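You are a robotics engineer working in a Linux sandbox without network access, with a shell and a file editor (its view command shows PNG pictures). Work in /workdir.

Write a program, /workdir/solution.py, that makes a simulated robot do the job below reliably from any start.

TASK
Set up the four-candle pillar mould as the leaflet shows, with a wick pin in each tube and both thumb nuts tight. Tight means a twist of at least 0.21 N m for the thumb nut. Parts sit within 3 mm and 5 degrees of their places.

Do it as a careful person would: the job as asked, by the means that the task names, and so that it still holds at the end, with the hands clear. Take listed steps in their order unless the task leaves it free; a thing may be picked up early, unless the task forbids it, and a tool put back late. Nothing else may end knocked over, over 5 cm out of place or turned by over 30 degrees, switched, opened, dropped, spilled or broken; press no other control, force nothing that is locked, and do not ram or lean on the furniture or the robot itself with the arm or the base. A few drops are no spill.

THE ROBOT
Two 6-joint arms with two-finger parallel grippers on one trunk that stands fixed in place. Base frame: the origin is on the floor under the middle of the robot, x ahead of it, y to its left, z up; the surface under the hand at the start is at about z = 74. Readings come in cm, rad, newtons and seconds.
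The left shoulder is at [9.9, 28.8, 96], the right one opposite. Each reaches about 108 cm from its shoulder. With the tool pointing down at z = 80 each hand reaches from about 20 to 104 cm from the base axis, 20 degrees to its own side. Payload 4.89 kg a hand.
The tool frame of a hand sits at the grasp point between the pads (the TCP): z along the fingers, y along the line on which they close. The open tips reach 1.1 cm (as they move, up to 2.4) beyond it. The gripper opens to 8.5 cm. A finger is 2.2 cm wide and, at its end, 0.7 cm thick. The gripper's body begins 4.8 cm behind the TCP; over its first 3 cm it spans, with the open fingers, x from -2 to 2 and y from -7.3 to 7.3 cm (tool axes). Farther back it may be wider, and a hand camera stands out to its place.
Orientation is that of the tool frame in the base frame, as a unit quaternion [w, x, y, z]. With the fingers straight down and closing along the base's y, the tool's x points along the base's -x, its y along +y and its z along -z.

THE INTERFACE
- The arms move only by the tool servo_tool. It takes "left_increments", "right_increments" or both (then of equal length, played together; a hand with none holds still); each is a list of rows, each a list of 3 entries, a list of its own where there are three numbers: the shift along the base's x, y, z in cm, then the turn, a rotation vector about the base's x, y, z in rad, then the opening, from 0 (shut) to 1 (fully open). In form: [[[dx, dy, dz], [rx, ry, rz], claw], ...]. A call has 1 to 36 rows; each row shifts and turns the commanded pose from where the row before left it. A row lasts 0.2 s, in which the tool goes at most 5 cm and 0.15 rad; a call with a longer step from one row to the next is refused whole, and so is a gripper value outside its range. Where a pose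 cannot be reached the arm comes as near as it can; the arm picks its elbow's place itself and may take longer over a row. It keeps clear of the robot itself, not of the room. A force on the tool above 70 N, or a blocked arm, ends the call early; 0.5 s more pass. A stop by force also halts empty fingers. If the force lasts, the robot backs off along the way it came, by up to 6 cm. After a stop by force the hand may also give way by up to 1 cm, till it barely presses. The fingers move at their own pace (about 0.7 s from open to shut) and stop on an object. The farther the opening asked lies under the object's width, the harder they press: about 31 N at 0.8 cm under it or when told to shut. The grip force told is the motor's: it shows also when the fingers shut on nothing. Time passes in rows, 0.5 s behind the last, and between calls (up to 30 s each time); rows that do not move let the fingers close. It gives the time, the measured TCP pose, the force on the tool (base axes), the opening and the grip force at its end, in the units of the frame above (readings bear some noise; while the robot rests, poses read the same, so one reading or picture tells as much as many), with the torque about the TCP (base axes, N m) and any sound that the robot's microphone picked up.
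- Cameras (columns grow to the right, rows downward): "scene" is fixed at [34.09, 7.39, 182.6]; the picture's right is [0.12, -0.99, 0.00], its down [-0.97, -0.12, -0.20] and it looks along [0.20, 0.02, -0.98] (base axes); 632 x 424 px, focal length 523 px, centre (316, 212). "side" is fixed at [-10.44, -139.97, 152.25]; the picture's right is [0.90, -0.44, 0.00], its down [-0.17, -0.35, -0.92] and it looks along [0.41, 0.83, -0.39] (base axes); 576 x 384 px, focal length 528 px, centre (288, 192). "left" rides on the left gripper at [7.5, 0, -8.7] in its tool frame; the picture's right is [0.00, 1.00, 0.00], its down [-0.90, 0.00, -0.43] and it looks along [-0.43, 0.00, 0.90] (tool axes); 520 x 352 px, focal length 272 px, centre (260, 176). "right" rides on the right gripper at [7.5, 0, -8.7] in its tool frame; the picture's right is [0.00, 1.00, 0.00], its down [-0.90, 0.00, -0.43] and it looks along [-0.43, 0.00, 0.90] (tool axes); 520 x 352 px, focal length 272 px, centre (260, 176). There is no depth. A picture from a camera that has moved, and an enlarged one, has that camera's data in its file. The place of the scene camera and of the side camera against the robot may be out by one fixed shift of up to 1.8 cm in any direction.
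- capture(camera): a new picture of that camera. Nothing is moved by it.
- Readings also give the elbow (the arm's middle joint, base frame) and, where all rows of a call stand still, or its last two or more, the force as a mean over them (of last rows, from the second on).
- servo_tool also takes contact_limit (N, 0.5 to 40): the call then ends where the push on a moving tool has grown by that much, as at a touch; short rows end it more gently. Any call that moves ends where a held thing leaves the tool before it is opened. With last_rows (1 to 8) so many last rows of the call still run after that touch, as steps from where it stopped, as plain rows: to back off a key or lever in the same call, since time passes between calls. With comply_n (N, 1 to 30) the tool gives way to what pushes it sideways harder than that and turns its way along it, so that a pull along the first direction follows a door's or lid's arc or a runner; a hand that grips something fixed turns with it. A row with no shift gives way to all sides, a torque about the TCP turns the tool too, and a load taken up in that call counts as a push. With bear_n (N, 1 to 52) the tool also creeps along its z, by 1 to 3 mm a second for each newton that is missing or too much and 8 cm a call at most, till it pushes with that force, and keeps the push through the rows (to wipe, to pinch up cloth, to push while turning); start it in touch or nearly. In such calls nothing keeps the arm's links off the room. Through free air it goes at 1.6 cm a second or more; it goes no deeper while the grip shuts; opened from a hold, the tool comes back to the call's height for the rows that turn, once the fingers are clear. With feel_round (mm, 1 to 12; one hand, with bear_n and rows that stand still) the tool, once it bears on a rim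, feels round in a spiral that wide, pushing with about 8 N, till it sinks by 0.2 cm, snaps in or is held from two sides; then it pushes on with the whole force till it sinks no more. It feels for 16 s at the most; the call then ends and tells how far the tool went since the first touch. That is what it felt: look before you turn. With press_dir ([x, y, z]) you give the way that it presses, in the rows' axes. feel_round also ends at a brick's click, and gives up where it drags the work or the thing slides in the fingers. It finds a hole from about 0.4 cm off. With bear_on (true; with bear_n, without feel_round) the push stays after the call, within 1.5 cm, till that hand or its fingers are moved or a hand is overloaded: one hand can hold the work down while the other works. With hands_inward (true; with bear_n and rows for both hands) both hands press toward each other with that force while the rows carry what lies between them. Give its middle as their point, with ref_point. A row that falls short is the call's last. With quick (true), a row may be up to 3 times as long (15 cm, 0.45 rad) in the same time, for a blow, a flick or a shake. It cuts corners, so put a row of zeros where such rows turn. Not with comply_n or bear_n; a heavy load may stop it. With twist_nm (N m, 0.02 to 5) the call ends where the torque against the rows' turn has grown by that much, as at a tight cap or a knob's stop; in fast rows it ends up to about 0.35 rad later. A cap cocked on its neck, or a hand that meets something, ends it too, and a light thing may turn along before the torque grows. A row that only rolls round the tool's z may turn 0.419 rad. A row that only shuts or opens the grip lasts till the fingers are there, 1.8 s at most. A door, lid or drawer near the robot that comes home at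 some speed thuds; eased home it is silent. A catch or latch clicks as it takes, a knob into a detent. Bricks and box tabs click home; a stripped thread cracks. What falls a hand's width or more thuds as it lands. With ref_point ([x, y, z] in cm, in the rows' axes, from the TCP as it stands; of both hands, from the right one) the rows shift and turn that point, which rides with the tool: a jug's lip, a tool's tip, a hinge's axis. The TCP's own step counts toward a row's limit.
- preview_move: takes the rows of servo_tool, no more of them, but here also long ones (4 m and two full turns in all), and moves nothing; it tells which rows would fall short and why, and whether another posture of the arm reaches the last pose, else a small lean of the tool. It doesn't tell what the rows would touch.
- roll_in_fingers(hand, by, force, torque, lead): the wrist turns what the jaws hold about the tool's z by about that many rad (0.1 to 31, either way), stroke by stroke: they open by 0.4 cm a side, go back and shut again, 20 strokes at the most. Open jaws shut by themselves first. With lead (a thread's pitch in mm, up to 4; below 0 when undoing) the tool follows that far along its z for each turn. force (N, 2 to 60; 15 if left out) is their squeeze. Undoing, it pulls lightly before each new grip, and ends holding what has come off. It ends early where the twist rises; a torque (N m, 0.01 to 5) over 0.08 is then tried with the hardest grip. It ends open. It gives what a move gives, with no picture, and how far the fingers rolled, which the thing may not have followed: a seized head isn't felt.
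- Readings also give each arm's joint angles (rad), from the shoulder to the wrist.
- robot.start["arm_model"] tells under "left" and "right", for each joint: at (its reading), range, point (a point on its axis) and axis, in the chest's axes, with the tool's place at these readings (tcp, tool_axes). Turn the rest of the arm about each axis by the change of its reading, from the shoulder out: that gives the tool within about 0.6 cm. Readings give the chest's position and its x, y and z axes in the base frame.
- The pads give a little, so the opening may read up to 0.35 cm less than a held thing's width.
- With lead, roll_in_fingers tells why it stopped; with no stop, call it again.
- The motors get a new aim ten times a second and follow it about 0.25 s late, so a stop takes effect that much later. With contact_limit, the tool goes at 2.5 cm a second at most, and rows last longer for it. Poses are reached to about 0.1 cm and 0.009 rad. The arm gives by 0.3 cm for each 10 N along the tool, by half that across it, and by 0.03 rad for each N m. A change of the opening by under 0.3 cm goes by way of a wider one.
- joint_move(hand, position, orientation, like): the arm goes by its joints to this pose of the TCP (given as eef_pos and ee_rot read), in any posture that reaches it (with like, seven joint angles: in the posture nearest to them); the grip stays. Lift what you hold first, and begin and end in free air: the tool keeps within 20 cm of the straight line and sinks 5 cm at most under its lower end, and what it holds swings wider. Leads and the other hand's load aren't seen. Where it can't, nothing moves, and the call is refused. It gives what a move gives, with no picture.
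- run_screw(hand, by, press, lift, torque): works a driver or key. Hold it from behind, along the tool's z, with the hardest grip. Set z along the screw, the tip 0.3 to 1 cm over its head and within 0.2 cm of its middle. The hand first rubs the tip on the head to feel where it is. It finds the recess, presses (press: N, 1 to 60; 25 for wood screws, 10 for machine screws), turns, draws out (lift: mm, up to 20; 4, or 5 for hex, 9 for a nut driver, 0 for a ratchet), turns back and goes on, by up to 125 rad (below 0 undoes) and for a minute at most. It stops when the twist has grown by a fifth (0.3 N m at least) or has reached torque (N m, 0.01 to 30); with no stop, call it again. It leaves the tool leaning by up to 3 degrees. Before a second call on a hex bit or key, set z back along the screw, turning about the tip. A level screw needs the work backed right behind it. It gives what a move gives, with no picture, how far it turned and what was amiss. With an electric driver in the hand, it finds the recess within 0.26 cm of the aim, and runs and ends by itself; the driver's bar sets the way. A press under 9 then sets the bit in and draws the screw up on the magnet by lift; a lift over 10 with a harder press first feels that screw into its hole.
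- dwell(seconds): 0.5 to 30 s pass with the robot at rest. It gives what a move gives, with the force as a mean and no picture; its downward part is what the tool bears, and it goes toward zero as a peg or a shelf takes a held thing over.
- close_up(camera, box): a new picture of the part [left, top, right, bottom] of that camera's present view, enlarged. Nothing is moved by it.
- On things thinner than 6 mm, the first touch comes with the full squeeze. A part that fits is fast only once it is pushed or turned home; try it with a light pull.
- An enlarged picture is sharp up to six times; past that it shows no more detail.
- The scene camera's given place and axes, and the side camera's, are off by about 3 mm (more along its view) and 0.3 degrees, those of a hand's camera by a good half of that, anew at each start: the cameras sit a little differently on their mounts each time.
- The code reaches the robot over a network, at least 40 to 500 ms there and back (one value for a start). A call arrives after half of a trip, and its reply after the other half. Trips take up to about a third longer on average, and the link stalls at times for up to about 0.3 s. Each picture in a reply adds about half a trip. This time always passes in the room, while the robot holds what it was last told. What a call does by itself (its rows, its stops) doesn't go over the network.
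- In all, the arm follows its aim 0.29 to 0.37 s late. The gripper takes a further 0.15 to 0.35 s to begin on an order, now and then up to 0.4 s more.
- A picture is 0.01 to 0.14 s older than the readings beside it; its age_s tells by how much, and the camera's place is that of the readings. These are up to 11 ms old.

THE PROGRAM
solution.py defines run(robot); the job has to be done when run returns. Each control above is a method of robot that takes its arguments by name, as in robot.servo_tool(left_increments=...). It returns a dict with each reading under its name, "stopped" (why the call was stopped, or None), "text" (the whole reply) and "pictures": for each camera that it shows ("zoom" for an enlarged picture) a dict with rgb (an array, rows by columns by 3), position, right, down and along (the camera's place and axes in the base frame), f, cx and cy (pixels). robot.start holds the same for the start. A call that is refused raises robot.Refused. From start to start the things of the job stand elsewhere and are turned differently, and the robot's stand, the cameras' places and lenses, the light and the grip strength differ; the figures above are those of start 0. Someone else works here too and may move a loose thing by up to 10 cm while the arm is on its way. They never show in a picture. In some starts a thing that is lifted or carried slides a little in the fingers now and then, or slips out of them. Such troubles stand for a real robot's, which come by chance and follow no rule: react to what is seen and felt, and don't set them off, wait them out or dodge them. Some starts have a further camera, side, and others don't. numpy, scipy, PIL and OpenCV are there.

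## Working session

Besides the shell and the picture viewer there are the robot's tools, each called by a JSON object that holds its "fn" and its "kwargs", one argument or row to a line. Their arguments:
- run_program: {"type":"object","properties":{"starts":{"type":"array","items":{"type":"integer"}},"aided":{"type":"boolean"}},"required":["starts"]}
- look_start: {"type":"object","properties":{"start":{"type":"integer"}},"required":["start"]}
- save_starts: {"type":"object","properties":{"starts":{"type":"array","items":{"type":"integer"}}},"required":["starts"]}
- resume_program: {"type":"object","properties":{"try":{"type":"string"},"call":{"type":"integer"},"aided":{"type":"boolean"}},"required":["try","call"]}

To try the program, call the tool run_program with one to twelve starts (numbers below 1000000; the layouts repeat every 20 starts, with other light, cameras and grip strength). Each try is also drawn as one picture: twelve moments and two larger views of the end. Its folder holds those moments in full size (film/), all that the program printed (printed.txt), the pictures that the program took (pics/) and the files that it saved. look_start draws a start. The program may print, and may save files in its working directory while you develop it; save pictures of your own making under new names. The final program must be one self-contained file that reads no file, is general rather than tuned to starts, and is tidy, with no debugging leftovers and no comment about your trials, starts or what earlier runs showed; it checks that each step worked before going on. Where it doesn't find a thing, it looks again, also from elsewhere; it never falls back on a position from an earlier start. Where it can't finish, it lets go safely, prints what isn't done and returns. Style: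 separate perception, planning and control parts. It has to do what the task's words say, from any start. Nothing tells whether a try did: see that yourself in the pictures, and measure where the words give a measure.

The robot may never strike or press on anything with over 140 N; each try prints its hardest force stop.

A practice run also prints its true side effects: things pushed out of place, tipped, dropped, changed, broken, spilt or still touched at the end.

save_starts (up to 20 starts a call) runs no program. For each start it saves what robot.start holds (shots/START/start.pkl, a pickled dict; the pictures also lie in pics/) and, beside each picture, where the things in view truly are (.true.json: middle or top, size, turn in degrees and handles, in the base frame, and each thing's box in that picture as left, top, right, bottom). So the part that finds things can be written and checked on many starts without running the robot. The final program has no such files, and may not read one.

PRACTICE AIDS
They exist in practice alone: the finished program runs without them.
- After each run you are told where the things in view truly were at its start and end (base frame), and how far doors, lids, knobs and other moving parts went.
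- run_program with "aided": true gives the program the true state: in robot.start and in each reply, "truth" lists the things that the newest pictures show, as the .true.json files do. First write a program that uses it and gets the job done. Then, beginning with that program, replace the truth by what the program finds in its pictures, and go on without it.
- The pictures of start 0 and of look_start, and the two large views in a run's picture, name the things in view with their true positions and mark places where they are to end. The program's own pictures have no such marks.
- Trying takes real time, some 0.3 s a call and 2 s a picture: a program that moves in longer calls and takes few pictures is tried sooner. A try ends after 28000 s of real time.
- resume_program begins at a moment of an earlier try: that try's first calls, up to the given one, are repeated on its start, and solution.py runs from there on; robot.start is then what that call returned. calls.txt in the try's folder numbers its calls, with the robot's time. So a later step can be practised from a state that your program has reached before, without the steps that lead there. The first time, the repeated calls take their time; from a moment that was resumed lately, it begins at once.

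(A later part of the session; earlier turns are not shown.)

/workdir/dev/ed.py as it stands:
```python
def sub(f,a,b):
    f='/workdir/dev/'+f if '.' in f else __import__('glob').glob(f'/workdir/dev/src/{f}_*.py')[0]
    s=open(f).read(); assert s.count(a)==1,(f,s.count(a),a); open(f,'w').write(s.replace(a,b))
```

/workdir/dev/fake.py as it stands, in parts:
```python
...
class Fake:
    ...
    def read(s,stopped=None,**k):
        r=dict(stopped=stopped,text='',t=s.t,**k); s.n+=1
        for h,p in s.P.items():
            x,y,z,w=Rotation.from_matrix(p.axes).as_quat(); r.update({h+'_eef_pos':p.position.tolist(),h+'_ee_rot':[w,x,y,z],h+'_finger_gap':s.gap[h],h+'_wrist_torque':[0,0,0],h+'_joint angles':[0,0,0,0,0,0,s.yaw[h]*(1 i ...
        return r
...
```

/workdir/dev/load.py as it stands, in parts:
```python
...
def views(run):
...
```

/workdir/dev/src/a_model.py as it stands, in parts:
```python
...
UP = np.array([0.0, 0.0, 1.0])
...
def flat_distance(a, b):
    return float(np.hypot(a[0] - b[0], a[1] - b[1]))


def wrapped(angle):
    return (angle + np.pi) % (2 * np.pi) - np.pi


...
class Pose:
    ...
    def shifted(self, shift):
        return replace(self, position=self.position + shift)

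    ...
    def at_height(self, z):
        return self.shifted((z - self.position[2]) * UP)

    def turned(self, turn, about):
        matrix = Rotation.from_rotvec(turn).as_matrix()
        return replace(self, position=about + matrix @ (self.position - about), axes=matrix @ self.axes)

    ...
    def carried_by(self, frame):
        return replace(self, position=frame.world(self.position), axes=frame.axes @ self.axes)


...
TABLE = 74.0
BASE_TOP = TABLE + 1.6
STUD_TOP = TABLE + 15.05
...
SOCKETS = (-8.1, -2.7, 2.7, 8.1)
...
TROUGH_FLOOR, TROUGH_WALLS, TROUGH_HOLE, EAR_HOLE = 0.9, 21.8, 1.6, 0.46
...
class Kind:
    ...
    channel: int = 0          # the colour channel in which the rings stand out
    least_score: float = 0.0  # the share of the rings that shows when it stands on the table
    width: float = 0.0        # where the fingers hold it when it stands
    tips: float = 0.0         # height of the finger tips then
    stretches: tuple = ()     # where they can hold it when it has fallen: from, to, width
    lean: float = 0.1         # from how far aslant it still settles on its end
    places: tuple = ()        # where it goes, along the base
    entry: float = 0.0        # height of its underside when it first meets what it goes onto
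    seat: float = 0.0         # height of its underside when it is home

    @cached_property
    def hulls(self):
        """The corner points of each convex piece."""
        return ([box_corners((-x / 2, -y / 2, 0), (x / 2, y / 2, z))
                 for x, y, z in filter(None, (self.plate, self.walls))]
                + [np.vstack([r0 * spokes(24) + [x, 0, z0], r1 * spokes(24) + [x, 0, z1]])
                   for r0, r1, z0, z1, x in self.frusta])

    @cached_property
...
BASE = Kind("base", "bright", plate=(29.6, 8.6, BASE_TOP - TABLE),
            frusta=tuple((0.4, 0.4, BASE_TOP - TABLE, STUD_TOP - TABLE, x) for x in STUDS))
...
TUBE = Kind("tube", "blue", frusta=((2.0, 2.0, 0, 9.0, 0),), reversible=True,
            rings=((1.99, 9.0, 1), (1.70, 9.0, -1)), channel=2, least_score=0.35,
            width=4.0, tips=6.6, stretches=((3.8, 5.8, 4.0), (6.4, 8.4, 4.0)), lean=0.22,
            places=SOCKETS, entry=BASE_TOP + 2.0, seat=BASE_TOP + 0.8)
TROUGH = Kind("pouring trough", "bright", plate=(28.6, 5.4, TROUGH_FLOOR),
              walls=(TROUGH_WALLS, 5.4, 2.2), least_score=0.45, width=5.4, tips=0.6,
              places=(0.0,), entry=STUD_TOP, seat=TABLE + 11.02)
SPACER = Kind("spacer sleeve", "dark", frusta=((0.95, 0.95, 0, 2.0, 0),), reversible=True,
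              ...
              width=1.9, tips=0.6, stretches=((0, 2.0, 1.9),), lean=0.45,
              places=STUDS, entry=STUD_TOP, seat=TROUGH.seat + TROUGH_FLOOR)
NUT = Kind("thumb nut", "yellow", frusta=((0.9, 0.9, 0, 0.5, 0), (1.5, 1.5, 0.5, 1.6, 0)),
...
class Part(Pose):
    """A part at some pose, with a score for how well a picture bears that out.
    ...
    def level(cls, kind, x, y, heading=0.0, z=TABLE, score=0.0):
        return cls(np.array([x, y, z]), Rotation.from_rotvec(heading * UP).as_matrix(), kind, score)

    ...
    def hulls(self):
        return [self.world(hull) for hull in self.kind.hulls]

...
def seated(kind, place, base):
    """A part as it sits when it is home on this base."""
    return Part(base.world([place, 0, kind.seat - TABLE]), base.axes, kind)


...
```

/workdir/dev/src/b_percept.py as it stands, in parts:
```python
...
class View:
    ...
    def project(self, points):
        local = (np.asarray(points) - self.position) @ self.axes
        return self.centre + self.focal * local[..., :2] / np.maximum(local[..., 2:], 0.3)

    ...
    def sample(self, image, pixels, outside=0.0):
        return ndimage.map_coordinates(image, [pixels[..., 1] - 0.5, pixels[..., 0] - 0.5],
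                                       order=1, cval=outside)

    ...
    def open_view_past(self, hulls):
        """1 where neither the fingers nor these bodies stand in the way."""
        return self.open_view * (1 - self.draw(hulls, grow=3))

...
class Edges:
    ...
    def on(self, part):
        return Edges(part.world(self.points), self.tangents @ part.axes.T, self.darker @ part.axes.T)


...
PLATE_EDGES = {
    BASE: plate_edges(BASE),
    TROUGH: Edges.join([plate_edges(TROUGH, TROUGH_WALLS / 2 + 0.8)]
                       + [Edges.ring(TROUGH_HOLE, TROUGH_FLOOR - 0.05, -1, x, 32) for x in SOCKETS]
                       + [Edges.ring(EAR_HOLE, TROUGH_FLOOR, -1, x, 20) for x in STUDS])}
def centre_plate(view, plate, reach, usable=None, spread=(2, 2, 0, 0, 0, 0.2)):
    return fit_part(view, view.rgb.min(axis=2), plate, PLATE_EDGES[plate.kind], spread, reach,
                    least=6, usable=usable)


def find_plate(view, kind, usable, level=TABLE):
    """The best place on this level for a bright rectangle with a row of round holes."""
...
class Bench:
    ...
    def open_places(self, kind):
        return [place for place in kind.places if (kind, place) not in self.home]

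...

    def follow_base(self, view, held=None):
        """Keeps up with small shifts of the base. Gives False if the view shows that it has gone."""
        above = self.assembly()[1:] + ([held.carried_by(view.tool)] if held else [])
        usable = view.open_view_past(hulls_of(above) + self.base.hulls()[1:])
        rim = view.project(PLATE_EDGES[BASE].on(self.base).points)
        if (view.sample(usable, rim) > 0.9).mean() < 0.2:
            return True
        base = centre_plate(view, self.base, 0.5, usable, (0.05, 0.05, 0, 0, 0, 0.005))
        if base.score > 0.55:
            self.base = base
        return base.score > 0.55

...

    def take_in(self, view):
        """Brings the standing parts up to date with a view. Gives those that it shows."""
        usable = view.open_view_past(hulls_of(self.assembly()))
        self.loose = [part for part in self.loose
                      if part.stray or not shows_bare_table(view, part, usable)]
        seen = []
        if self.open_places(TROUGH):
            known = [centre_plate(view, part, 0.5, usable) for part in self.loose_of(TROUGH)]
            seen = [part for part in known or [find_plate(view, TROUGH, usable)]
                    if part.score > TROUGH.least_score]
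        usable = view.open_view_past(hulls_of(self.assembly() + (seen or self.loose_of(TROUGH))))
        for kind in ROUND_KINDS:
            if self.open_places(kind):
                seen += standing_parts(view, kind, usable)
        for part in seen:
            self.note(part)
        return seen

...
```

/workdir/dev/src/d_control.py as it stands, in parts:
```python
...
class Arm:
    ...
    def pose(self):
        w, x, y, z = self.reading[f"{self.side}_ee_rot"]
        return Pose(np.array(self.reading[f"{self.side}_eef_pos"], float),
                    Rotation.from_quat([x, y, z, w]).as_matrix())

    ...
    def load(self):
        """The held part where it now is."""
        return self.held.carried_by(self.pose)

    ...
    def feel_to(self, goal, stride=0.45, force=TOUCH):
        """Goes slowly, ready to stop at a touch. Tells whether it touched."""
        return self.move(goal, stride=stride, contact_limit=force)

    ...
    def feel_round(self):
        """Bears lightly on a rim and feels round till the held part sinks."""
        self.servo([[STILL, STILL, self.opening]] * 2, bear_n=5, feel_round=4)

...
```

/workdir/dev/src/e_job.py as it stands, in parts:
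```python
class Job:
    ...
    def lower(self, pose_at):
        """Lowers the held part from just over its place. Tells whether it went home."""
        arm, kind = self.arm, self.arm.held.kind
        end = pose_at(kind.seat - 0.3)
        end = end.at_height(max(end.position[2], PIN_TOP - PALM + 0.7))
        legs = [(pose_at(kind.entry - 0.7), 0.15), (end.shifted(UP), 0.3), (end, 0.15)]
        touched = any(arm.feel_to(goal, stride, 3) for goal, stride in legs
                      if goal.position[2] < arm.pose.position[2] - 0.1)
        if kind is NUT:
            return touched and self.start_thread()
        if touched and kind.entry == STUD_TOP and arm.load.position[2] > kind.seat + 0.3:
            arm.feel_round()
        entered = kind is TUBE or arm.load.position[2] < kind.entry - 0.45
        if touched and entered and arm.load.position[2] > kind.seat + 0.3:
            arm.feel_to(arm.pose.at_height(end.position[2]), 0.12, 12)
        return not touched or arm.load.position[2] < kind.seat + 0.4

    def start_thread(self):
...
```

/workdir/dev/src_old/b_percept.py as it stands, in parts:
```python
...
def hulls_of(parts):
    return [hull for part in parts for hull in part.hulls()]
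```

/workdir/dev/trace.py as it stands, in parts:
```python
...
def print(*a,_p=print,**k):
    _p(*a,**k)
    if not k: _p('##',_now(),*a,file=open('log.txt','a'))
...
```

```bash
cd /workdir/dev; python3 - <<'EOF'
from ed import sub
sub('a','''    seat: float = 0.0         # height of its underside when it is home
''','''    seat: float = 0.0         # height of its underside when it is home
    lead_in: float = 0.45     # how far past its entry it has to be before it may be pushed
''')
sub('a','''places=SOCKETS, entry=BASE_TOP + 2.0, seat=BASE_TOP + 0.8)''','''places=SOCKETS, entry=BASE_TOP + 2.0, seat=BASE_TOP + 0.8, lead_in=-1.0)''')
sub('a','''seat=TABLE + 11.02)''','''seat=TABLE + 11.02, lead_in=0.1)''')
sub('a','''seat=TROUGH.seat + TROUGH_FLOOR)''','''seat=TROUGH.seat + TROUGH_FLOOR, lead_in=0.1)''')
sub('e','''        if touched and kind.entry == STUD_TOP and arm.load.position[2] > kind.seat + 0.3:
            arm.feel_round()
        entered = kind is TUBE or arm.load.position[2] < kind.entry - 0.45
        if touched and entered and arm.load.position[2] > kind.seat + 0.3:
            arm.feel_to(arm.pose.at_height(end.position[2]), 0.12, 12)
        return not touched or arm.load.position[2] < kind.seat + 0.4
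''','''        if not touched or self.press_home(end):
            return True
        if kind.places is SOCKETS:
            return False
        arm.feel_round()
        return self.press_home(end)

    def press_home(self, end):
        """Pushes on a part that has entered but rubs. Tells whether it is then home."""
        arm, kind = self.arm, self.arm.held.kind
        if kind.seat + 0.3 < arm.load.position[2] < kind.entry - kind.lead_in:
            arm.feel_to(arm.pose.at_height(end.position[2]), 0.12, 12)
        return arm.load.position[2] < kind.seat + 0.4
''')
s=open('src/b_percept.py').read()
a=s.index('    def follow_base('); b=s.index('    def take_in(self')
s=s[:a]+'''    def centre_base(self, view, base, held):
        """The base, centred near this pose in a few small steps; None if too little of it shows."""
        above = self.home | (set() if self.open_places(TUBE) else {(TROUGH, 0.0)})
        hiding = [seated(kind, place, base) for kind, place in above]
        hiding += [held.carried_by(view.tool)] if held else []
        usable = view.open_view_past(hulls_of(hiding) + base.hulls()[1:])
        if (view.sample(usable, view.project(PLATE_EDGES[BASE].on(base).points)) > 0.9).mean() < 0.2:
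            return None
        for _ in range(4):
            base = centre_plate(view, base, 0.5, usable, (0.05, 0.05, 0, 0, 0, 0.005))
            if base.score > 0.8:
                break
        return base

    def follow_base(self, view, held=None):
        """Keeps up with small shifts of the base. Gives False if the view shows that it has gone."""
        base = self.centre_base(view, self.base, held)
        if base and base.score > 0.65:
            self.base = base
        return base is None or base is self.base

    def seek_base(self, view, held=None):
        """Finds the base anew, also by the trough that may cover it. Tells whether it was found."""
        plates = [centre_plate(view, self.base, 1.5), find_plate(view, BASE, view.open_view)]
        if not self.open_places(TUBE):
            plates.append(find_plate(view, TROUGH, view.open_view, TROUGH.seat))
        found = []
        for plate in plates:
            heading = self.base.heading + wrapped(2 * (plate.heading - self.base.heading)) / 2
            base = self.centre_base(view, Part.level(BASE, *plate.position[:2], heading), held)
            if base and base.score > 0.65 and flat_distance(base.position, self.base.position) < 15:
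                found.append((base.score + plate.score, base))
        if found:
            self.base = max(found, key=lambda option: option[0])[1]
        return bool(found)

'''+s[b:]
open('src/b_percept.py','w').write(s)
EOF
cat > tmp.py <<'EOF'
exec(open("load.py").read())
import sys
rng=np.random.default_rng(0)
for run in sorted(glob.glob('../runs/02[0-3]_*'))[int(sys.argv[1])::2]:
    V=views(run); sc=[]; none=0
    for n,v in V.items():
        if not hasattr(v,'bench') or v.label not in('look_at_base','inspect','insert','reach_for_nut'): continue
        b=v.bench; true=b.base
        c=b.centre_base(v,true,v.held)
        if c is None: none+=1
        else:
            sc.append(c.score)
            if c.score<0.8: print('  low',run[8:],n,v.label,len(b.home),round(c.score,2),(c.position-true.position)[:2].round(2))
        if v.label=='look_at_base' and ('start32' not in run or n<360):
            for d,t in (([3,-4,0],.2),([.5,.3,0],.04),([-8,2,0],-.5)):
                b.base=true.turned(t*UP,true.position).shifted(d)
                f=b.follow_base(v,v.held); r=f or b.seek_base(v,v.held)
                e=flat_distance(b.base.position,true.position)
                if e>.15 or not r or abs(b.base.heading-true.heading)>.008: print(run[8:],n,v.label,len(b.home),d,f,r,(b.base.position-true.position)[:2].round(2),round(b.base.heading-true.heading,3),round(b.base.score,2),flush=True)
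    print(run,len(sc),none,np.percentile(sc,[0,10,50]).round(2),flush=True)
EOF
python3 tmp.py 0 > /tmp/a.txt & python3 tmp.py 1 > /tmp/b.txt; wait; cat /tmp/a.txt /tmp/b.txt
```

```text
020_start25 348 look_at_base 13 [-8, 2, 0] True True [-8.  2.] -0.5 0.92
../runs/020_start25 53 5 [0.89 0.98 1.  ]
../runs/020_start32 54 3 [0.84 0.94 1.  ]
  low 021_start28 3 reach_for_nut 17 0.18 [-0.21 -0.  ]
  low 021_start28 5 look_at_base 17 0.79 [-0.35 -0.01]
021_start28 5 look_at_base 17 [3, -4, 0] False True [-0.3  -0.94] 0.052 1.0
021_start28 5 look_at_base 17 [0.5, 0.3, 0] False True [-0.3  -0.94] 0.052 1.0
021_start28 5 look_at_base 17 [-8, 2, 0] False True [-0.3  -0.94] 0.052 1.0
../runs/021_start28 2 0 [0.18 0.24 0.49]
../runs/022_start27 62 5 [0.9  0.98 1.  ]
  low 022_start52 272 insert 11 0.69 [0.13 0.03]
../runs/022_start52 77 5 [0.69 0.97 1.  ]
  low 023_start29 301 inspect 12 0.36 [-0.27  0.11]
023_start29 303 look_at_base 12 [3, -4, 0] False True [-0.47  0.06] -0.051 1.0
023_start29 303 look_at_base 12 [0.5, 0.3, 0] False True [-0.47  0.06] -0.051 1.0
023_start29 303 look_at_base 12 [-8, 2, 0] False True [-0.47  0.06] -0.051 1.0
023_start29 305 look_at_base 12 [3, -4, 0] False True [-0.49  0.08] -0.05 1.0
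023_start29 305 look_at_base 12 [0.5, 0.3, 0] False True [-0.49  0.08] -0.05 1.0
023_start29 305 look_at_base 12 [-8, 2, 0] False True [-0.49  0.08] -0.05 1.0
  low 023_start29 307 look_at_base 12 0.25 [-0.12  0.16]
023_start29 307 look_at_base 12 [3, -4, 0] False True [-0.52  0.06] -0.053 1.0
023_start29 307 look_at_base 12 [0.5, 0.3, 0] False True [-0.52  0.06] -0.053 1.0
023_start29 307 look_at_base 12 [-8, 2, 0] False True [-0.52  0.06] -0.053 1.0
../runs/023_start29 40 2 [0.25 0.9  1.  ]
023_start31 288 look_at_base 12 [3, -4, 0] False False [ 3. -4.] 0.2 0.9
023_start31 288 look_at_base 12 [-8, 2, 0] False False [-8.  2.] -0.5 0.9
../runs/023_start31 54 5 [0.89 0.97 1.  ]
../runs/020_start28 54 5 [0.9  0.98 1.  ]
../runs/020_start36 63 5 [0.82 0.95 1.  ]
../runs/022_start21 62 5 [0.91 0.98 1.  ]
../runs/022_start34 58 5 [0.89 0.97 1.  ]
../runs/023_start22 57 5 [0.87 0.92 1.  ]
../runs/023_start30 55 6 [0.89 0.95 1.  ]
```

```bash
cd /workdir/dev; ls; wc -l src/*.py; cat mk.sh; ls ../runs | tail -20
```

```text
cal1.npy
cal2.npy
calt.py
cases.py
ctl.py
ed.py
exp.py
exp2.py
exp2_head.py
fake.py
hook.py
lay.py
lib.py
load.py
m.png
m2.png
m3.png
m_scene0.png
m_scene1.png
mk.sh
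mont.py
reach.py
sh.py
src
src_019
src_020
src_old
t1.py
t2.py
t3.py
t4.py
tmp.py
trace.py
unused.py
  315 src/a_model.py
  677 src/b_percept.py
  374 src/c_plan.py
  183 src/d_control.py
  444 src/e_job.py
 1993 total
#!/bin/bash
# mk.sh exp | dev | final
cd /workdir
case $1 in
 exp) cat dev/src/[a-e]_*.py dev/hook.py dev/trace.py dev/exp.py > solution.py;;
 dev) cat dev/src/[a-e]_*.py dev/hook.py dev/trace.py > solution.py;;
 final) cat dev/src/[a-e]_*.py > solution.py;;
esac
python3 -c "import ast;ast.parse(open('solution.py').read())"; date
018_start24
018_start26
018_start3
019_start0
019_start24
019_start26
019_start3
020_start25
020_start28
020_start32
020_start36
021_start28
022_start21
022_start27
022_start34
022_start52
023_start22
023_start29
023_start30
023_start31
```

```bash
cd /workdir/dev; cat src/a_*.py src/b_*.py
```

```text
"""Sets up the four-candle pillar mould in the order of its leaflet.

Wick pins, seals, tubes, pouring trough, spacer sleeves, thumb nuts. Lengths are in cm and
angles in rad, in the robot's base frame. The file has four parts: the shapes of the kit and
of the gripper, perception, planning, and control.
"""
from contextlib import suppress
from dataclasses import dataclass, field, replace
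from functools import cached_property
from itertools import chain, product

import cv2
import numpy as np
from scipy import ndimage
from scipy.spatial import cKDTree
from scipy.spatial.transform import Rotation

# =============================================================================================
# Shapes
# =============================================================================================

UP = np.array([0.0, 0.0, 1.0])
POINTING_DOWN = Rotation.from_quat([0, 1, 0, 0])


def unit(v):
    return v / np.linalg.norm(v, axis=-1, keepdims=True)


def flat_distance(a, b):
    return float(np.hypot(a[0] - b[0], a[1] - b[1]))


def wrapped(angle):
    return (angle + np.pi) % (2 * np.pi) - np.pi


def rotation_between(a, b):
    normal = np.cross(a, b)
    return normal / max(np.linalg.norm(normal), 1e-9) * np.arccos(np.clip(a @ b, -1, 1))


def spokes(count):
    angles = np.linspace(0, 2 * np.pi, count, endpoint=False)
    return np.c_[np.cos(angles), np.sin(angles), np.zeros(count)]


def box_corners(low, high):
    return np.array([[x, y, z] for x in (low[0], high[0]) for y in (low[1], high[1])
                     for z in (low[2], high[2])])


@dataclass(eq=False)
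class Pose:
    """A place and three axes (columns).

    For the TCP, yaw 0 has the camera on the robot's side, and a tilt above 0 raises the camera.
    """
    position: np.ndarray
    axes: np.ndarray = field(default_factory=lambda: np.eye(3))

    @classmethod
    def of_tool(cls, position, yaw=0.0, tilt=0.0, roll=0.0):
        rotation = Rotation.from_euler("ZYX", [yaw, tilt, roll]) * POINTING_DOWN
        return cls(np.array(position, float), rotation.as_matrix())

    @property
    def tool_angles(self):
        return (Rotation.from_matrix(self.axes) * POINTING_DOWN.inv()).as_euler("ZYX")

    @property
    def axis(self):
        return self.axes[:, 2]

    @property
    def heading(self):
        return float(np.arctan2(self.axes[1, 0], self.axes[0, 0]))

    def world(self, local):
        return self.position + np.asarray(local, float) @ self.axes.T

    def local(self, world):
        return (np.asarray(world, float) - self.position) @ self.axes

    def shifted(self, shift):
        return replace(self, position=self.position + shift)

    def drawn_back(self, distance):
        return self.shifted(-distance * self.axis)

    def at_height(self, z):
        return self.shifted((z - self.position[2]) * UP)

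    def turned(self, turn, about):
        matrix = Rotation.from_rotvec(turn).as_matrix()
        return replace(self, position=about + matrix @ (self.position - about), axes=matrix @ self.axes)

    def relative_to(self, frame):
        return replace(self, position=frame.local(self.position), axes=frame.axes.T @ self.axes)

    def carried_by(self, frame):
        return replace(self, position=frame.world(self.position), axes=frame.axes @ self.axes)


# ---- the kit --------------------------------------------------------------------------------

TABLE = 74.0
BASE_TOP = TABLE + 1.6
STUD_TOP = TABLE + 15.05
PIN_TOP = TABLE + 13.9
SOCKETS = (-8.1, -2.7, 2.7, 8.1)
STUDS = (-12.8, 12.8)
TROUGH_FLOOR, TROUGH_WALLS, TROUGH_HOLE, EAR_HOLE = 0.9, 21.8, 1.6, 0.46


@dataclass(frozen=True, eq=False)
class Kind:
    """One kind of part, in a frame at the middle of its underside, with z up."""
    name: str
    colour: str
    frusta: tuple = ()        # lower radius, upper radius, lower height, upper height, x
    plate: tuple = ()         # length, width, height
    walls: tuple = ()         # length, width, height
    reversible: bool = False  # both ends are alike
    rings: tuple = ()         # sharp circles seen from above: radius, height, +1 if brighter inside
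    under_rings: tuple = ()   # those seen when it is upside down
    top_lead: float = 0.0     # by how much the former outscore the latter when it is upright
    channel: int = 0          # the colour channel in which the rings stand out
    least_score: float = 0.0  # the share of the rings that shows when it stands on the table
    width: float = 0.0        # where the fingers hold it when it stands
    tips: float = 0.0         # height of the finger tips then
    stretches: tuple = ()     # where they can hold it when it has fallen: from, to, width
    lean: float = 0.1         # from how far aslant it still settles on its end
    places: tuple = ()        # where it goes, along the base
    entry: float = 0.0        # height of its underside when it first meets what it goes onto
    seat: float = 0.0         # height of its underside when it is home
    lead_in: float = 0.45     # how far past its entry it has to be before it may be pushed

    @cached_property
    def hulls(self):
        """The corner points of each convex piece."""
        return ([box_corners((-x / 2, -y / 2, 0), (x / 2, y / 2, z))
                 for x, y, z in filter(None, (self.plate, self.walls))]
                + [np.vstack([r0 * spokes(24) + [x, 0, z0], r1 * spokes(24) + [x, 0, z1]])
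                   for r0, r1, z0, z1, x in self.frusta])

    @cached_property
    def surface(self):
        def steps(low, high):
            return np.linspace(low, high, int((high - low) / 0.7) + 2)

        def face(x, y, z):
            return np.stack(np.meshgrid(steps(-x / 2, x / 2), steps(-y / 2, y / 2), z), -1)[:, :, 0]

        points = [np.interp(z, (z0, z1), (r0, r1)) * spokes(12) + [x, 0, z]
                  for r0, r1, z0, z1, x in self.frusta for z in steps(z0, z1)]
        if self.plate:
            points += list(face(*self.plate))
        if self.walls:
            top = face(*self.walls)
            points += [top[0], top[-1], top[:, 0], top[:, -1]]
        return np.vstack(points)

    @cached_property
    def height(self):
        return float(self.surface[:, 2].max())

    @cached_property
    def radius(self):
        return float(self.surface[:, 0].max())


BASE = Kind("base", "bright", plate=(29.6, 8.6, BASE_TOP - TABLE),
            frusta=tuple((0.4, 0.4, BASE_TOP - TABLE, STUD_TOP - TABLE, x) for x in STUDS))
PIN = Kind("wick pin", "bright", frusta=((1.1, 1.1, 0, 0.8, 0), (0.15, 0.15, 0.8, 13.2, 0)),
           rings=((1.1, 0.8, 1),), channel=0, least_score=0.75,
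           width=0.3, tips=10.4, stretches=((3.5, 5.5, 0.3), (10.2, 12.2, 0.3)), lean=0.3,
           places=SOCKETS, entry=BASE_TOP, seat=BASE_TOP - 0.9)
SEAL = Kind("seal", "red",
            frusta=((2.2, 2.2, 0, 0.8, 0), (1.68, 1.68, 0.8, 1.6, 0), (1.68, 1.46, 1.6, 2.0, 0)),
            rings=((1.46, 2.0, 1), (0.91, 2.0, -1)), under_rings=((2.2, 0, 1), (0.5, 0, -1)),
            top_lead=-0.2, channel=0, least_score=0.35,
            width=3.35, tips=0.95, stretches=((0, 0.8, 4.4),), lean=0.8,
            places=SOCKETS, entry=PIN_TOP, seat=BASE_TOP)
TUBE = Kind("tube", "blue", frusta=((2.0, 2.0, 0, 9.0, 0),), reversible=True,
            rings=((1.99, 9.0, 1), (1.70, 9.0, -1)), channel=2, least_score=0.35,
            width=4.0, tips=6.6, stretches=((3.8, 5.8, 4.0), (6.4, 8.4, 4.0)), lean=0.22,
            places=SOCKETS, entry=BASE_TOP + 2.0, seat=BASE_TOP + 0.8, lead_in=-1.0)
TROUGH = Kind("pouring trough", "bright", plate=(28.6, 5.4, TROUGH_FLOOR),
              walls=(TROUGH_WALLS, 5.4, 2.2), least_score=0.45, width=5.4, tips=0.6,
              places=(0.0,), entry=STUD_TOP, seat=TABLE + 11.02, lead_in=0.1)
SPACER = Kind("spacer sleeve", "dark", frusta=((0.95, 0.95, 0, 2.0, 0),), reversible=True,
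              rings=((0.95, 2.0, -1), (0.44, 1.9, -1)), channel=1, least_score=0.3,
              width=1.9, tips=0.6, stretches=((0, 2.0, 1.9),), lean=0.45,
              places=STUDS, entry=STUD_TOP, seat=TROUGH.seat + TROUGH_FLOOR, lead_in=0.1)
NUT = Kind("thumb nut", "yellow", frusta=((0.9, 0.9, 0, 0.5, 0), (1.5, 1.5, 0.5, 1.6, 0)),
           rings=((1.43, 1.6, 1), (0.43, 1.6, -1)), under_rings=((0.9, 0, 1), (0.43, 0, -1)),
           top_lead=0.13, channel=0, least_score=0.6,
           width=3.0, tips=0.4, stretches=((0.5, 1.6, 3.0),), lean=0.45,
           places=STUDS, entry=STUD_TOP, seat=SPACER.seat + 2.0)
ROUND_KINDS = (PIN, SEAL, TUBE, SPACER, NUT)
LEAFLET_ORDER = (PIN, SEAL, TUBE, TROUGH, SPACER, NUT)


@dataclass(eq=False)
class Part(Pose):
    """A part at some pose, with a score for how well a picture bears that out.

    A stray is one that was found by its outline in several views, as it lay after a fall.
    """
    kind: Kind = None
    score: float = 0.0
    stray: bool = False

    @classmethod
    def level(cls, kind, x, y, heading=0.0, z=TABLE, score=0.0):
        return cls(np.array([x, y, z]), Rotation.from_rotvec(heading * UP).as_matrix(), kind, score)

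    @property
    def slant(self):
        return float(np.arccos(np.clip(self.axis[2], -1, 1)))

    @property
    def stands_on_table(self):
        return self.slant < 0.01 and self.position[2] < TABLE + 0.01

    @property
    def middle(self):
        return self.at(self.kind.height / 2)

    @property
    def waist(self):
        """The middle of the widest piece."""
        _, _, low, high, _ = max(self.kind.frusta)
        return self.at((low + high) / 2)

    @property
    def lowest(self):
        return float(np.vstack(self.hulls())[:, 2].min())

    def at(self, height):
        return self.position + height * self.axis

    def flipped(self):
        return self.turned(np.pi * self.axes[:, 0], self.middle)

    def reversed(self):
        """The part the other way up, with its widest piece where it was."""
        return self.turned(np.pi * self.axes[:, 0], self.waist)

    def aimed(self, axis, about):
        """The part, turned the short way till it points along this axis."""
        return self.turned(rotation_between(self.axis, axis), about)

    def hulls(self):
        return [self.world(hull) for hull in self.kind.hulls]

    def surface(self):
        return self.world(self.kind.surface)


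def seated(kind, place, base):
    """A part as it sits when it is home on this base."""
    return Part(base.world([place, 0, kind.seat - TABLE]), base.axes, kind)


def hulls_of(parts):
    return [hull for part in parts for hull in part.hulls()]


# ---- the gripper ----------------------------------------------------------------------------

CAMERA_AT = np.array([7.52, 0.03, -8.73])
CAMERA_AXES = np.array([[0.0, 1.0, 0.0], [-0.9027, 0.0, -0.4302], [-0.4302, 0.0, 0.9027]]).T
FULL_GAP = 8.5
PALM = 4.8
BODY_BOXES = np.array([[[-2.0, -4.3, -10.5], [2.0, 4.3, -PALM]],     # the body
                       [[-4.5, -4.5, -30.0], [4.5, 4.5, -10.3]],     # the wrist
                       [[3.5, -1.4, -13.0], [10.0, 1.4, -8.6]],      # the camera
                       [[-5.6, -1.6, -12.6], [-3.0, 1.6, -8.6]]])    # the box opposite to it
BODY_CORNERS = np.vstack([box_corners(*box) for box in BODY_BOXES])


def tip_reach(gap):
    """How far the finger tips stand beyond the TCP at this opening."""
    return float(np.interp(gap, (0, 2.1, 3.4, 4.7, 6.0, 7.3, 8.5),
                           (2.4, 2.39, 2.3, 2.14, 1.88, 1.53, 1.08)))


def tip_height(pose, gap):
    """The height of the finger tips' lowest corner."""
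    return float(pose.world([[x, 0, tip_reach(gap)] for x in (-1.1, 1.1)])[:, 2].min())


def tip_points(pose, gap):
    """Points just within the ends of both fingers."""
    return pose.world([[x, side * (gap / 2 + 0.35), tip_reach(gap) - 0.1]
                       for x in (-0.9, 0, 0.9) for side in (-1, 1)])


def finger_boxes(gap):
    """Both fingers with their links, as boxes (low corner, high corner) in the tool frame."""
    tip, pad = tip_reach(gap), gap / 2
    link = max(6.7, pad + 3.05)
    one = np.array([[[-1.1, pad, tip - 3.8], [1.1, pad + 0.72, tip]],
                    [[-1.1, pad, tip - 4.0], [1.1, pad + 1.3, tip - 0.55]],
                    [[-1.95, pad, tip - 5.6], [1.95, pad + 1.8, tip - 3.8]],
                    [[-1.5, pad, tip - 5.6], [1.5, pad + 3.5, tip - 4.2]],
                    [[-1.95, pad, tip - 7.2], [1.95, (pad + 3.5 + link) / 2, tip - 5.6]],
                    [[-1.95, 1.0, -9.0], [1.95, link, tip - 7.2]]])
    return np.concatenate([one, np.sort(one * [1, -1, 1], axis=1)])


def gripper_boxes(gap):
    return np.concatenate([finger_boxes(gap), BODY_BOXES])

# =============================================================================================
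# Perception
# =============================================================================================

TABLE_COLOUR = np.array([79.0, 100.0, 87.0])


def ramp(x, low, high):
    return np.clip((x - low) / (high - low), 0, 1)


class View:
    """A picture of a hand camera, with the camera's place corrected by its mounting error."""

    def __init__(self, picture, gap, mount=np.zeros(6)):
        self.rgb = np.asarray(picture["rgb"], np.float32)
        self.gap = gap
        self.focal = float(picture["f"])
        self.centre = np.array([picture["cx"], picture["cy"]], float)
        self.told_position = np.array(picture["position"], float)
        self.told_axes = Rotation.from_matrix(
            np.array([picture[k] for k in ("right", "down", "along")], float).T).as_matrix()
        tool_axes = self.told_axes @ CAMERA_AXES.T
        self.tool = Pose(self.told_position - tool_axes @ CAMERA_AT, tool_axes)
        self.remount(mount)

    def remount(self, mount):
        self.position = self.told_position + self.told_axes @ mount[:3]
        self.axes = self.told_axes @ Rotation.from_rotvec(mount[3:]).as_matrix()

    def depth(self, points):
        return (np.asarray(points) - self.position) @ self.axes[:, 2]

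    def project(self, points):
        local = (np.asarray(points) - self.position) @ self.axes
        return self.centre + self.focal * local[..., :2] / np.maximum(local[..., 2:], 0.3)

    def on_level(self, pixels, z):
        """Where the rays through these pixels meet the height z."""
        rays = (np.asarray(pixels) - self.centre) / self.focal @ self.axes[:, :2].T + self.axes[:, 2]
        return self.position + rays * (z - self.position[2]) / np.minimum(rays[..., 2:], -0.02)

    def sample(self, image, pixels, outside=0.0):
        return ndimage.map_coordinates(image, [pixels[..., 1] - 0.5, pixels[..., 0] - 0.5],
                                       order=1, cval=outside)

    def draw(self, hulls, grow=0, origin=(0, 0), shape=None):
        """A mask of these convex bodies, in the whole picture or in a window of it."""
        mask = np.zeros(shape or self.rgb.shape[:2], np.uint8)
        for hull in hulls:
            if self.depth(hull).max() > 1:
                pixels = np.clip(self.project(hull) - origin - 0.5, -2000, 2000)
< truncated lines 369-687 >
...f kind is BASE else 0.7, usable)


def calibrate(views, base):
    """The mounting errors of the hand cameras and the base's place, from views of the base.

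    views maps each hand to its views. The last unknown of each camera is the number of pixels
    by which its blur widens bright things.
    """
    hands = list(views)
    start = np.r_[base.position[:2], base.heading, np.zeros(7 * len(hands))]
    spread = np.r_[2, 2, 0.2, np.tile([0.1, 0.1, 0.2, 0.002, 0.002, 0.001, 0.03], len(hands))]

    def posed(x):
        edges = PLATE_EDGES[BASE].on(Part.level(BASE, *x[:3]))
        for hand, own in zip(hands, x[3:].reshape(-1, 7)):
            for view in views[hand]:
                view.remount(own[:6])
                yield view, edges, own[6]

    x = start
    for reach in (8, 4, 2, 1.5):
        seen = [find_edges(view, view.rgb.min(axis=2), edges, reach, 6) for view, edges, _ in posed(x)]

        def residuals(y):
            return np.concatenate([((view.project(edges.points) - found) * normals).sum(1)[good] + blur
                                   for (view, edges, blur), (found, normals, good, _)
                                   in zip(posed(y), seen)])

        x = solve(residuals, x, spread, start, scale=max(0.3, reach / 5), rounds=4)
    return dict(zip(hands, x[3:].reshape(-1, 7)[:, :6])), Part.level(BASE, *x[:3])


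# ---- a part that has fallen -----------------------------------------------------------------

def stray_evidence(view, kind, known, distance):
    """+1 where a pixel has the kind's colour, -1 where it hasn't, and 0 where that tells nothing."""
    colour = view.colours["grey" if kind is PIN else kind.colour]
    alike = [part for part in known
             if kind in (PIN, part.kind) or (kind is SPACER and part.kind in ROUND_KINDS)]
    across = 2 * int(1.7 * kind.radius * view.focal / distance) + 1
    solid = view.colours["green"] < 0.5 if kind is PIN else colour > 0.5
    too_wide = cv2.morphologyEx(np.uint8(solid), cv2.MORPH_OPEN,
                                cv2.getStructuringElement(cv2.MORPH_ELLIPSE, (across, across)))
    telling = view.open_view * (1 - view.draw(hulls_of(alike), grow=2)) * (1 - grown(too_wide, 2))
    if kind in (PIN, SPACER):
        telling = telling * view.table
    unhidden = 1 - view.draw(hulls_of(known)[1:], grow=1)
    return np.float32(telling * (colour - (1 - colour) * unhidden))


def carve(views, evidence, centre):
    """The largest lumps of space that two views or more show in colour, and none without it."""
    step, half = 0.3, 24
    ticks = np.arange(-half, half, step)
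    grid = np.stack(np.meshgrid(centre[0] + ticks, centre[1] + ticks,
                                np.arange(TABLE + 0.15, STUD_TOP + 2, step), indexing="ij"), axis=-1)
    votes = np.zeros(grid.shape[:3])
    for view, image in zip(views, evidence):
        alive = votes >= 0
        columns, rows = (view.project(grid[alive]) + 1).astype(int).T
        padded = np.pad(cv2.dilate(image, np.ones((2, 2))), 1)
        values = padded[rows.clip(0, padded.shape[0] - 1), columns.clip(0, padded.shape[1] - 1)]
        votes[alive] += np.where(values < -0.6, -9, values > 0)
    lumps, _ = ndimage.label(votes >= 2, np.ones((3, 3, 3)))
    sizes = np.bincount(lumps[lumps > 0], votes[lumps > 0] ** 4, minlength=1)
    return [grid[lumps == index] for index in np.argsort(-sizes)[:4] if sizes[index] > 250]


def silhouettes(views, evidence, part, margin=0):
    """For each view, the part's silhouette and the evidence in a window round it."""
    hulls = part.hulls()
    corners = np.vstack(hulls)
    for view, image in zip(views, evidence):
        pixels = view.project(corners)
        low = np.maximum(pixels.min(0) - 1 - margin, 0).astype(int)
        high = np.maximum(pixels.max(0) + 2 + margin, 0).astype(int)
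        window = image[low[1]:high[1], low[0]:high[0]]
        if window.size:
            yield view.draw(hulls, origin=low, shape=window.shape), window


def fit_stray(views, evidence, kind, lump):
    """The pose, at any slant, in which a part's silhouettes cover most colour near this lump."""
    def covered(part):
        sums = [float((inside * window).sum()) for inside, window in silhouettes(views, evidence, part)]
        return sum(sums) - 300 * max(TABLE - 0.1 - part.lowest, 0)

    def climb(part, steps):
        best = covered(part)
        for step in steps:
            turn = step / max(kind.radius, kind.height / 2)
            pivots = (0.5,) if kind is not PIN else (0.03, 1.0)
            for _ in range(8):
                moves = [part.shifted(sign * step * way) for sign in (-1, 1) for way in part.axes.T]
                moves += [part.turned(sign * turn * way, part.at(share * kind.height))
                          for sign in (-1, 1) for way in part.axes.T[:2] for share in pivots]
                gains = [covered(move) for move in moves]
                if max(gains) <= best:
                    break
                best, part = max(gains), moves[int(np.argmax(gains))]
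        return part

    centre = lump.mean(0)
    longest = np.linalg.svd(lump - centre, full_matrices=False)[2][0]
    axes = [UP, longest, -longest] + [np.sin(slant) * way + np.cos(slant) * UP
                                      for slant in (0.8, np.pi / 2, 2.2) for way in spokes(24)]
    upright = Part(centre - kind.height / 2 * UP, kind=kind, stray=True)
    starts = [part.shifted(share * kind.height * part.axis)
              for part in [upright.aimed(axis, centre) for axis in axes] + [upright.flipped()]
              for share in np.linspace(-0.45, 0.45, 7 if kind is PIN else 3)]
    starts = [part.shifted(max(TABLE - part.lowest, 0) * UP) for part in starts]
    distinct = []
    for part in sorted(starts, key=covered, reverse=True):
        if len(distinct) < 7 and all(part.axis @ other.axis < 0.85 for other in distinct):
            distinct.append(part)
    rough = sorted((climb(part, (0.4, 0.2)) for part in distinct), key=covered)
    return max((climb(part, (0.1, 0.05)) for part in rough[-3:]), key=covered)


def outline_score(views, evidence, part):
    """Near 1 if the part's colour fills its silhouettes and ends at their rims."""
    sums = np.zeros(5)
    for inside, window in silhouettes(views, evidence, part, 5):
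        band = grown(inside, 5) - grown(inside, 1)
        sums += [(inside * window).sum(), (inside * np.abs(window)).sum(), inside.sum(),
                 (band * np.maximum(window, 0)).sum(), band.sum()]
    return float(sums[0] / max(sums[1], 0.3 * sums[2], 1) - sums[3] / max(sums[4], 1))


def at_rest(views, part):
    """A fitted part, set level if the rings on top of it show, and set onto what it lies on."""
    if abs(part.axis[2]) > 0.7 and part.kind is not PIN:
        level = (part if part.axis[2] > 0 else part.reversed()).aimed(UP, part.waist)
        if sum(right_way_up(view, level) for view in views) < 0:
            level = level.reversed()
        rings = np.median([centre_standing(view, level, reach=0.4).score for view in views])
        if rings > part.kind.least_score + 0.15 or abs(part.axis[2]) > 0.98:
            part = level
        elif abs(part.axis[2]) > 0.9 and part.axis @ level.axis < 0:
            part = part.reversed()
    elif part.axis[2] > 0.99:
        part = part.aimed(UP, part.position)
    drop = min((z - part.lowest for z in (TABLE, BASE_TOP, SPACER.seat)), key=abs)
    return part.shifted(drop * UP) if abs(drop) < 0.5 else part


def is_borne(part, known):
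    """Whether a part touches the table or a known part, rather than hanging in the air."""
    others = cKDTree(np.vstack([other.surface() for other in known]))
    return part.lowest < TABLE + 0.7 or others.query(part.surface())[0].min() < 0.7


def find_stray(views, kind, known, centre):
    """The best sighting of a part of this kind, at any pose, that is none of the known parts.

    known begins with the base.
    """
    evidence = [stray_evidence(view, kind, known, view.depth(centre)) for view in views]
    parts = [fit_stray(views, evidence, kind, lump) for lump in carve(views, evidence, centre)]
    parts = [at_rest(views, replace(part, score=outline_score(views, evidence, part))) for part in parts]
    return max((part for part in parts if part.score > 0.3 and is_borne(part, known)),
               key=lambda part: part.score, default=None)


# ---- a part in the hand ---------------------------------------------------------------------

SEEN_IN_HAND = (PIN, SEAL, TUBE, TROUGH)


def locate_held(view, held):
    """Where a part (given in the tool frame) is now seen to sit in the fingers."""
    kind, part = held.kind, held.carried_by(view.tool)
    pads = Pose(view.tool.world(1.2 * UP), view.tool.axes)
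    if kind is TROUGH:
        image, edges = view.rgb.min(axis=2), PLATE_EDGES[kind]
        spread = (0.1, 0.02, 0.3, 0, 0.01, 0.002)
    elif kind is PIN:
        image, edges = view.rgb.min(axis=2), ring_edges(kind.rings)
        spread = (0.01, 0.02, 0.05, 0.003, 0.01, 0)
    else:
        image, edges = 100 * view.colours[kind.colour], outline_edges(view, part)
        spread = (0.1, 0.02, 0.3, 0, 0.01 if kind is TUBE else 0.002, 0)
    return fit_part(view, image, part, edges, spread, 0.7, pads, least=4).relative_to(view.tool)


# ---- a part at its seat ---------------------------------------------------------------------

def colour_share(view, part):
    inside = view.draw(coloured_hulls(part)) * view.open_view
    return float((inside * view.colours[part.kind.colour]).sum() / max(inside.sum(), 20))


def sits_home(view, part):
    """Whether the view shows this part at its seat: its colour, and its edges where they belong."""
    if part.kind is SPACER:
        seen = fit_part(view, -view.rgb.mean(axis=2), part, outline_edges(view, part),
                        (1, 1, 0, 0, 0, 0), 0.3, least=3)
    elif part.kind is TROUGH:
        seen = centre_plate(view, part, 0.4)
    else:
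        seen = centre_standing(view, part)
    return (seen.score > 0.35 and flat_distance(seen.position, part.position) < 0.33
            and colour_share(view, part) > (0.65 if part.kind is PIN else 0.3))


# ---- what is known of the table -------------------------------------------------------------

class Bench:
    """The base, the parts that are home on it, those still loose, and where a finger was stopped."""

    def __init__(self, base):
        self.base = base
        self.home = set()
        self.loose = []
        self.bumps = []

    def open_places(self, kind):
        return [place for place in kind.places if (kind, place) not in self.home]

    def loose_of(self, kind):
        return [part for part in self.loose if part.kind is kind]

    def lacks(self, kind):
        return len(self.loose_of(kind)) < len(self.open_places(kind))

    def assembly(self):
        return [self.base] + [seated(kind, place, self.base) for kind, place in self.home]

    def obstacles(self, *without):
        """Points on all that is in the way of a hand from above, which can't get under the trough."""
        parts = [part for part in self.assembly() + self.loose if part not in without]
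        points = [part.surface() for part in parts] + self.bumps
        if not self.open_places(TROUGH):
            trough = seated(TROUGH, 0.0, self.base).surface()[::2]
            points += [trough - depth * UP for depth in (2, 4, 6, 8)]
        return np.vstack(points)

    def forget(self, part):
        self.loose = [other for other in self.loose if other is not part]

    def note(self, part):
        """Enters a sighting in place of any earlier one of the same part."""
        apart = np.inf if part.kind is TROUGH else 1.8
        self.loose = [old for old in self.loose
                      if old.kind is not part.kind or flat_distance(old.middle, part.middle) > apart]
        self.loose.append(part)

    def centre_base(self, view, base, held):
        """The base, centred near this pose in a few small steps; None if too little of it shows."""
        above = self.home | (set() if self.open_places(TUBE) else {(TROUGH, 0.0)})
        hiding = [seated(kind, place, base) for kind, place in above]
        hiding += [held.carried_by(view.tool)] if held else []
        usable = view.open_view_past(hulls_of(hiding) + base.hulls()[1:])
        if (view.sample(usable, view.project(PLATE_EDGES[BASE].on(base).points)) > 0.9).mean() < 0.2:
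            return None
        for _ in range(4):
            base = centre_plate(view, base, 0.5, usable, (0.05, 0.05, 0, 0, 0, 0.005))
            if base.score > 0.8:
                break
        return base

    def follow_base(self, view, held=None):
        """Keeps up with small shifts of the base. Gives False if the view shows that it has gone."""
        base = self.centre_base(view, self.base, held)
        if base and base.score > 0.65:
            self.base = base
        return base is None or base is self.base

    def seek_base(self, view, held=None):
        """Finds the base anew, also by the trough that may cover it. Tells whether it was found."""
        plates = [centre_plate(view, self.base, 1.5), find_plate(view, BASE, view.open_view)]
        if not self.open_places(TUBE):
            plates.append(find_plate(view, TROUGH, view.open_view, TROUGH.seat))
        found = []
        for plate in plates:
            heading = self.base.heading + wrapped(2 * (plate.heading - self.base.heading)) / 2
            base = self.centre_base(view, Part.level(BASE, *plate.position[:2], heading), held)
            if base and base.score > 0.65 and flat_distance(base.position, self.base.position) < 15:
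                found.append((base.score + plate.score, base))
        if found:
            self.base = max(found, key=lambda option: option[0])[1]
        return bool(found)

    def take_in(self, view):
        """Brings the standing parts up to date with a view. Gives those that it shows."""
        usable = view.open_view_past(hulls_of(self.assembly()))
        self.loose = [part for part in self.loose
                      if part.stray or not shows_bare_table(view, part, usable)]
        seen = []
        if self.open_places(TROUGH):
            known = [centre_plate(view, part, 0.5, usable) for part in self.loose_of(TROUGH)]
            seen = [part for part in known or [find_plate(view, TROUGH, usable)]
                    if part.score > TROUGH.least_score]
        usable = view.open_view_past(hulls_of(self.assembly() + (seen or self.loose_of(TROUGH))))
        for kind in ROUND_KINDS:
            if self.open_places(kind):
                seen += standing_parts(view, kind, usable)
        for part in seen:
            self.note(part)
        return seen

    def take_in_home(self, view, kind):
        """Notes the places at which the view shows a part of this kind to be home."""
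        self.home |= {(kind, place) for place in self.open_places(kind)
                      if sits_home(view, seated(kind, place, self.base))}
```

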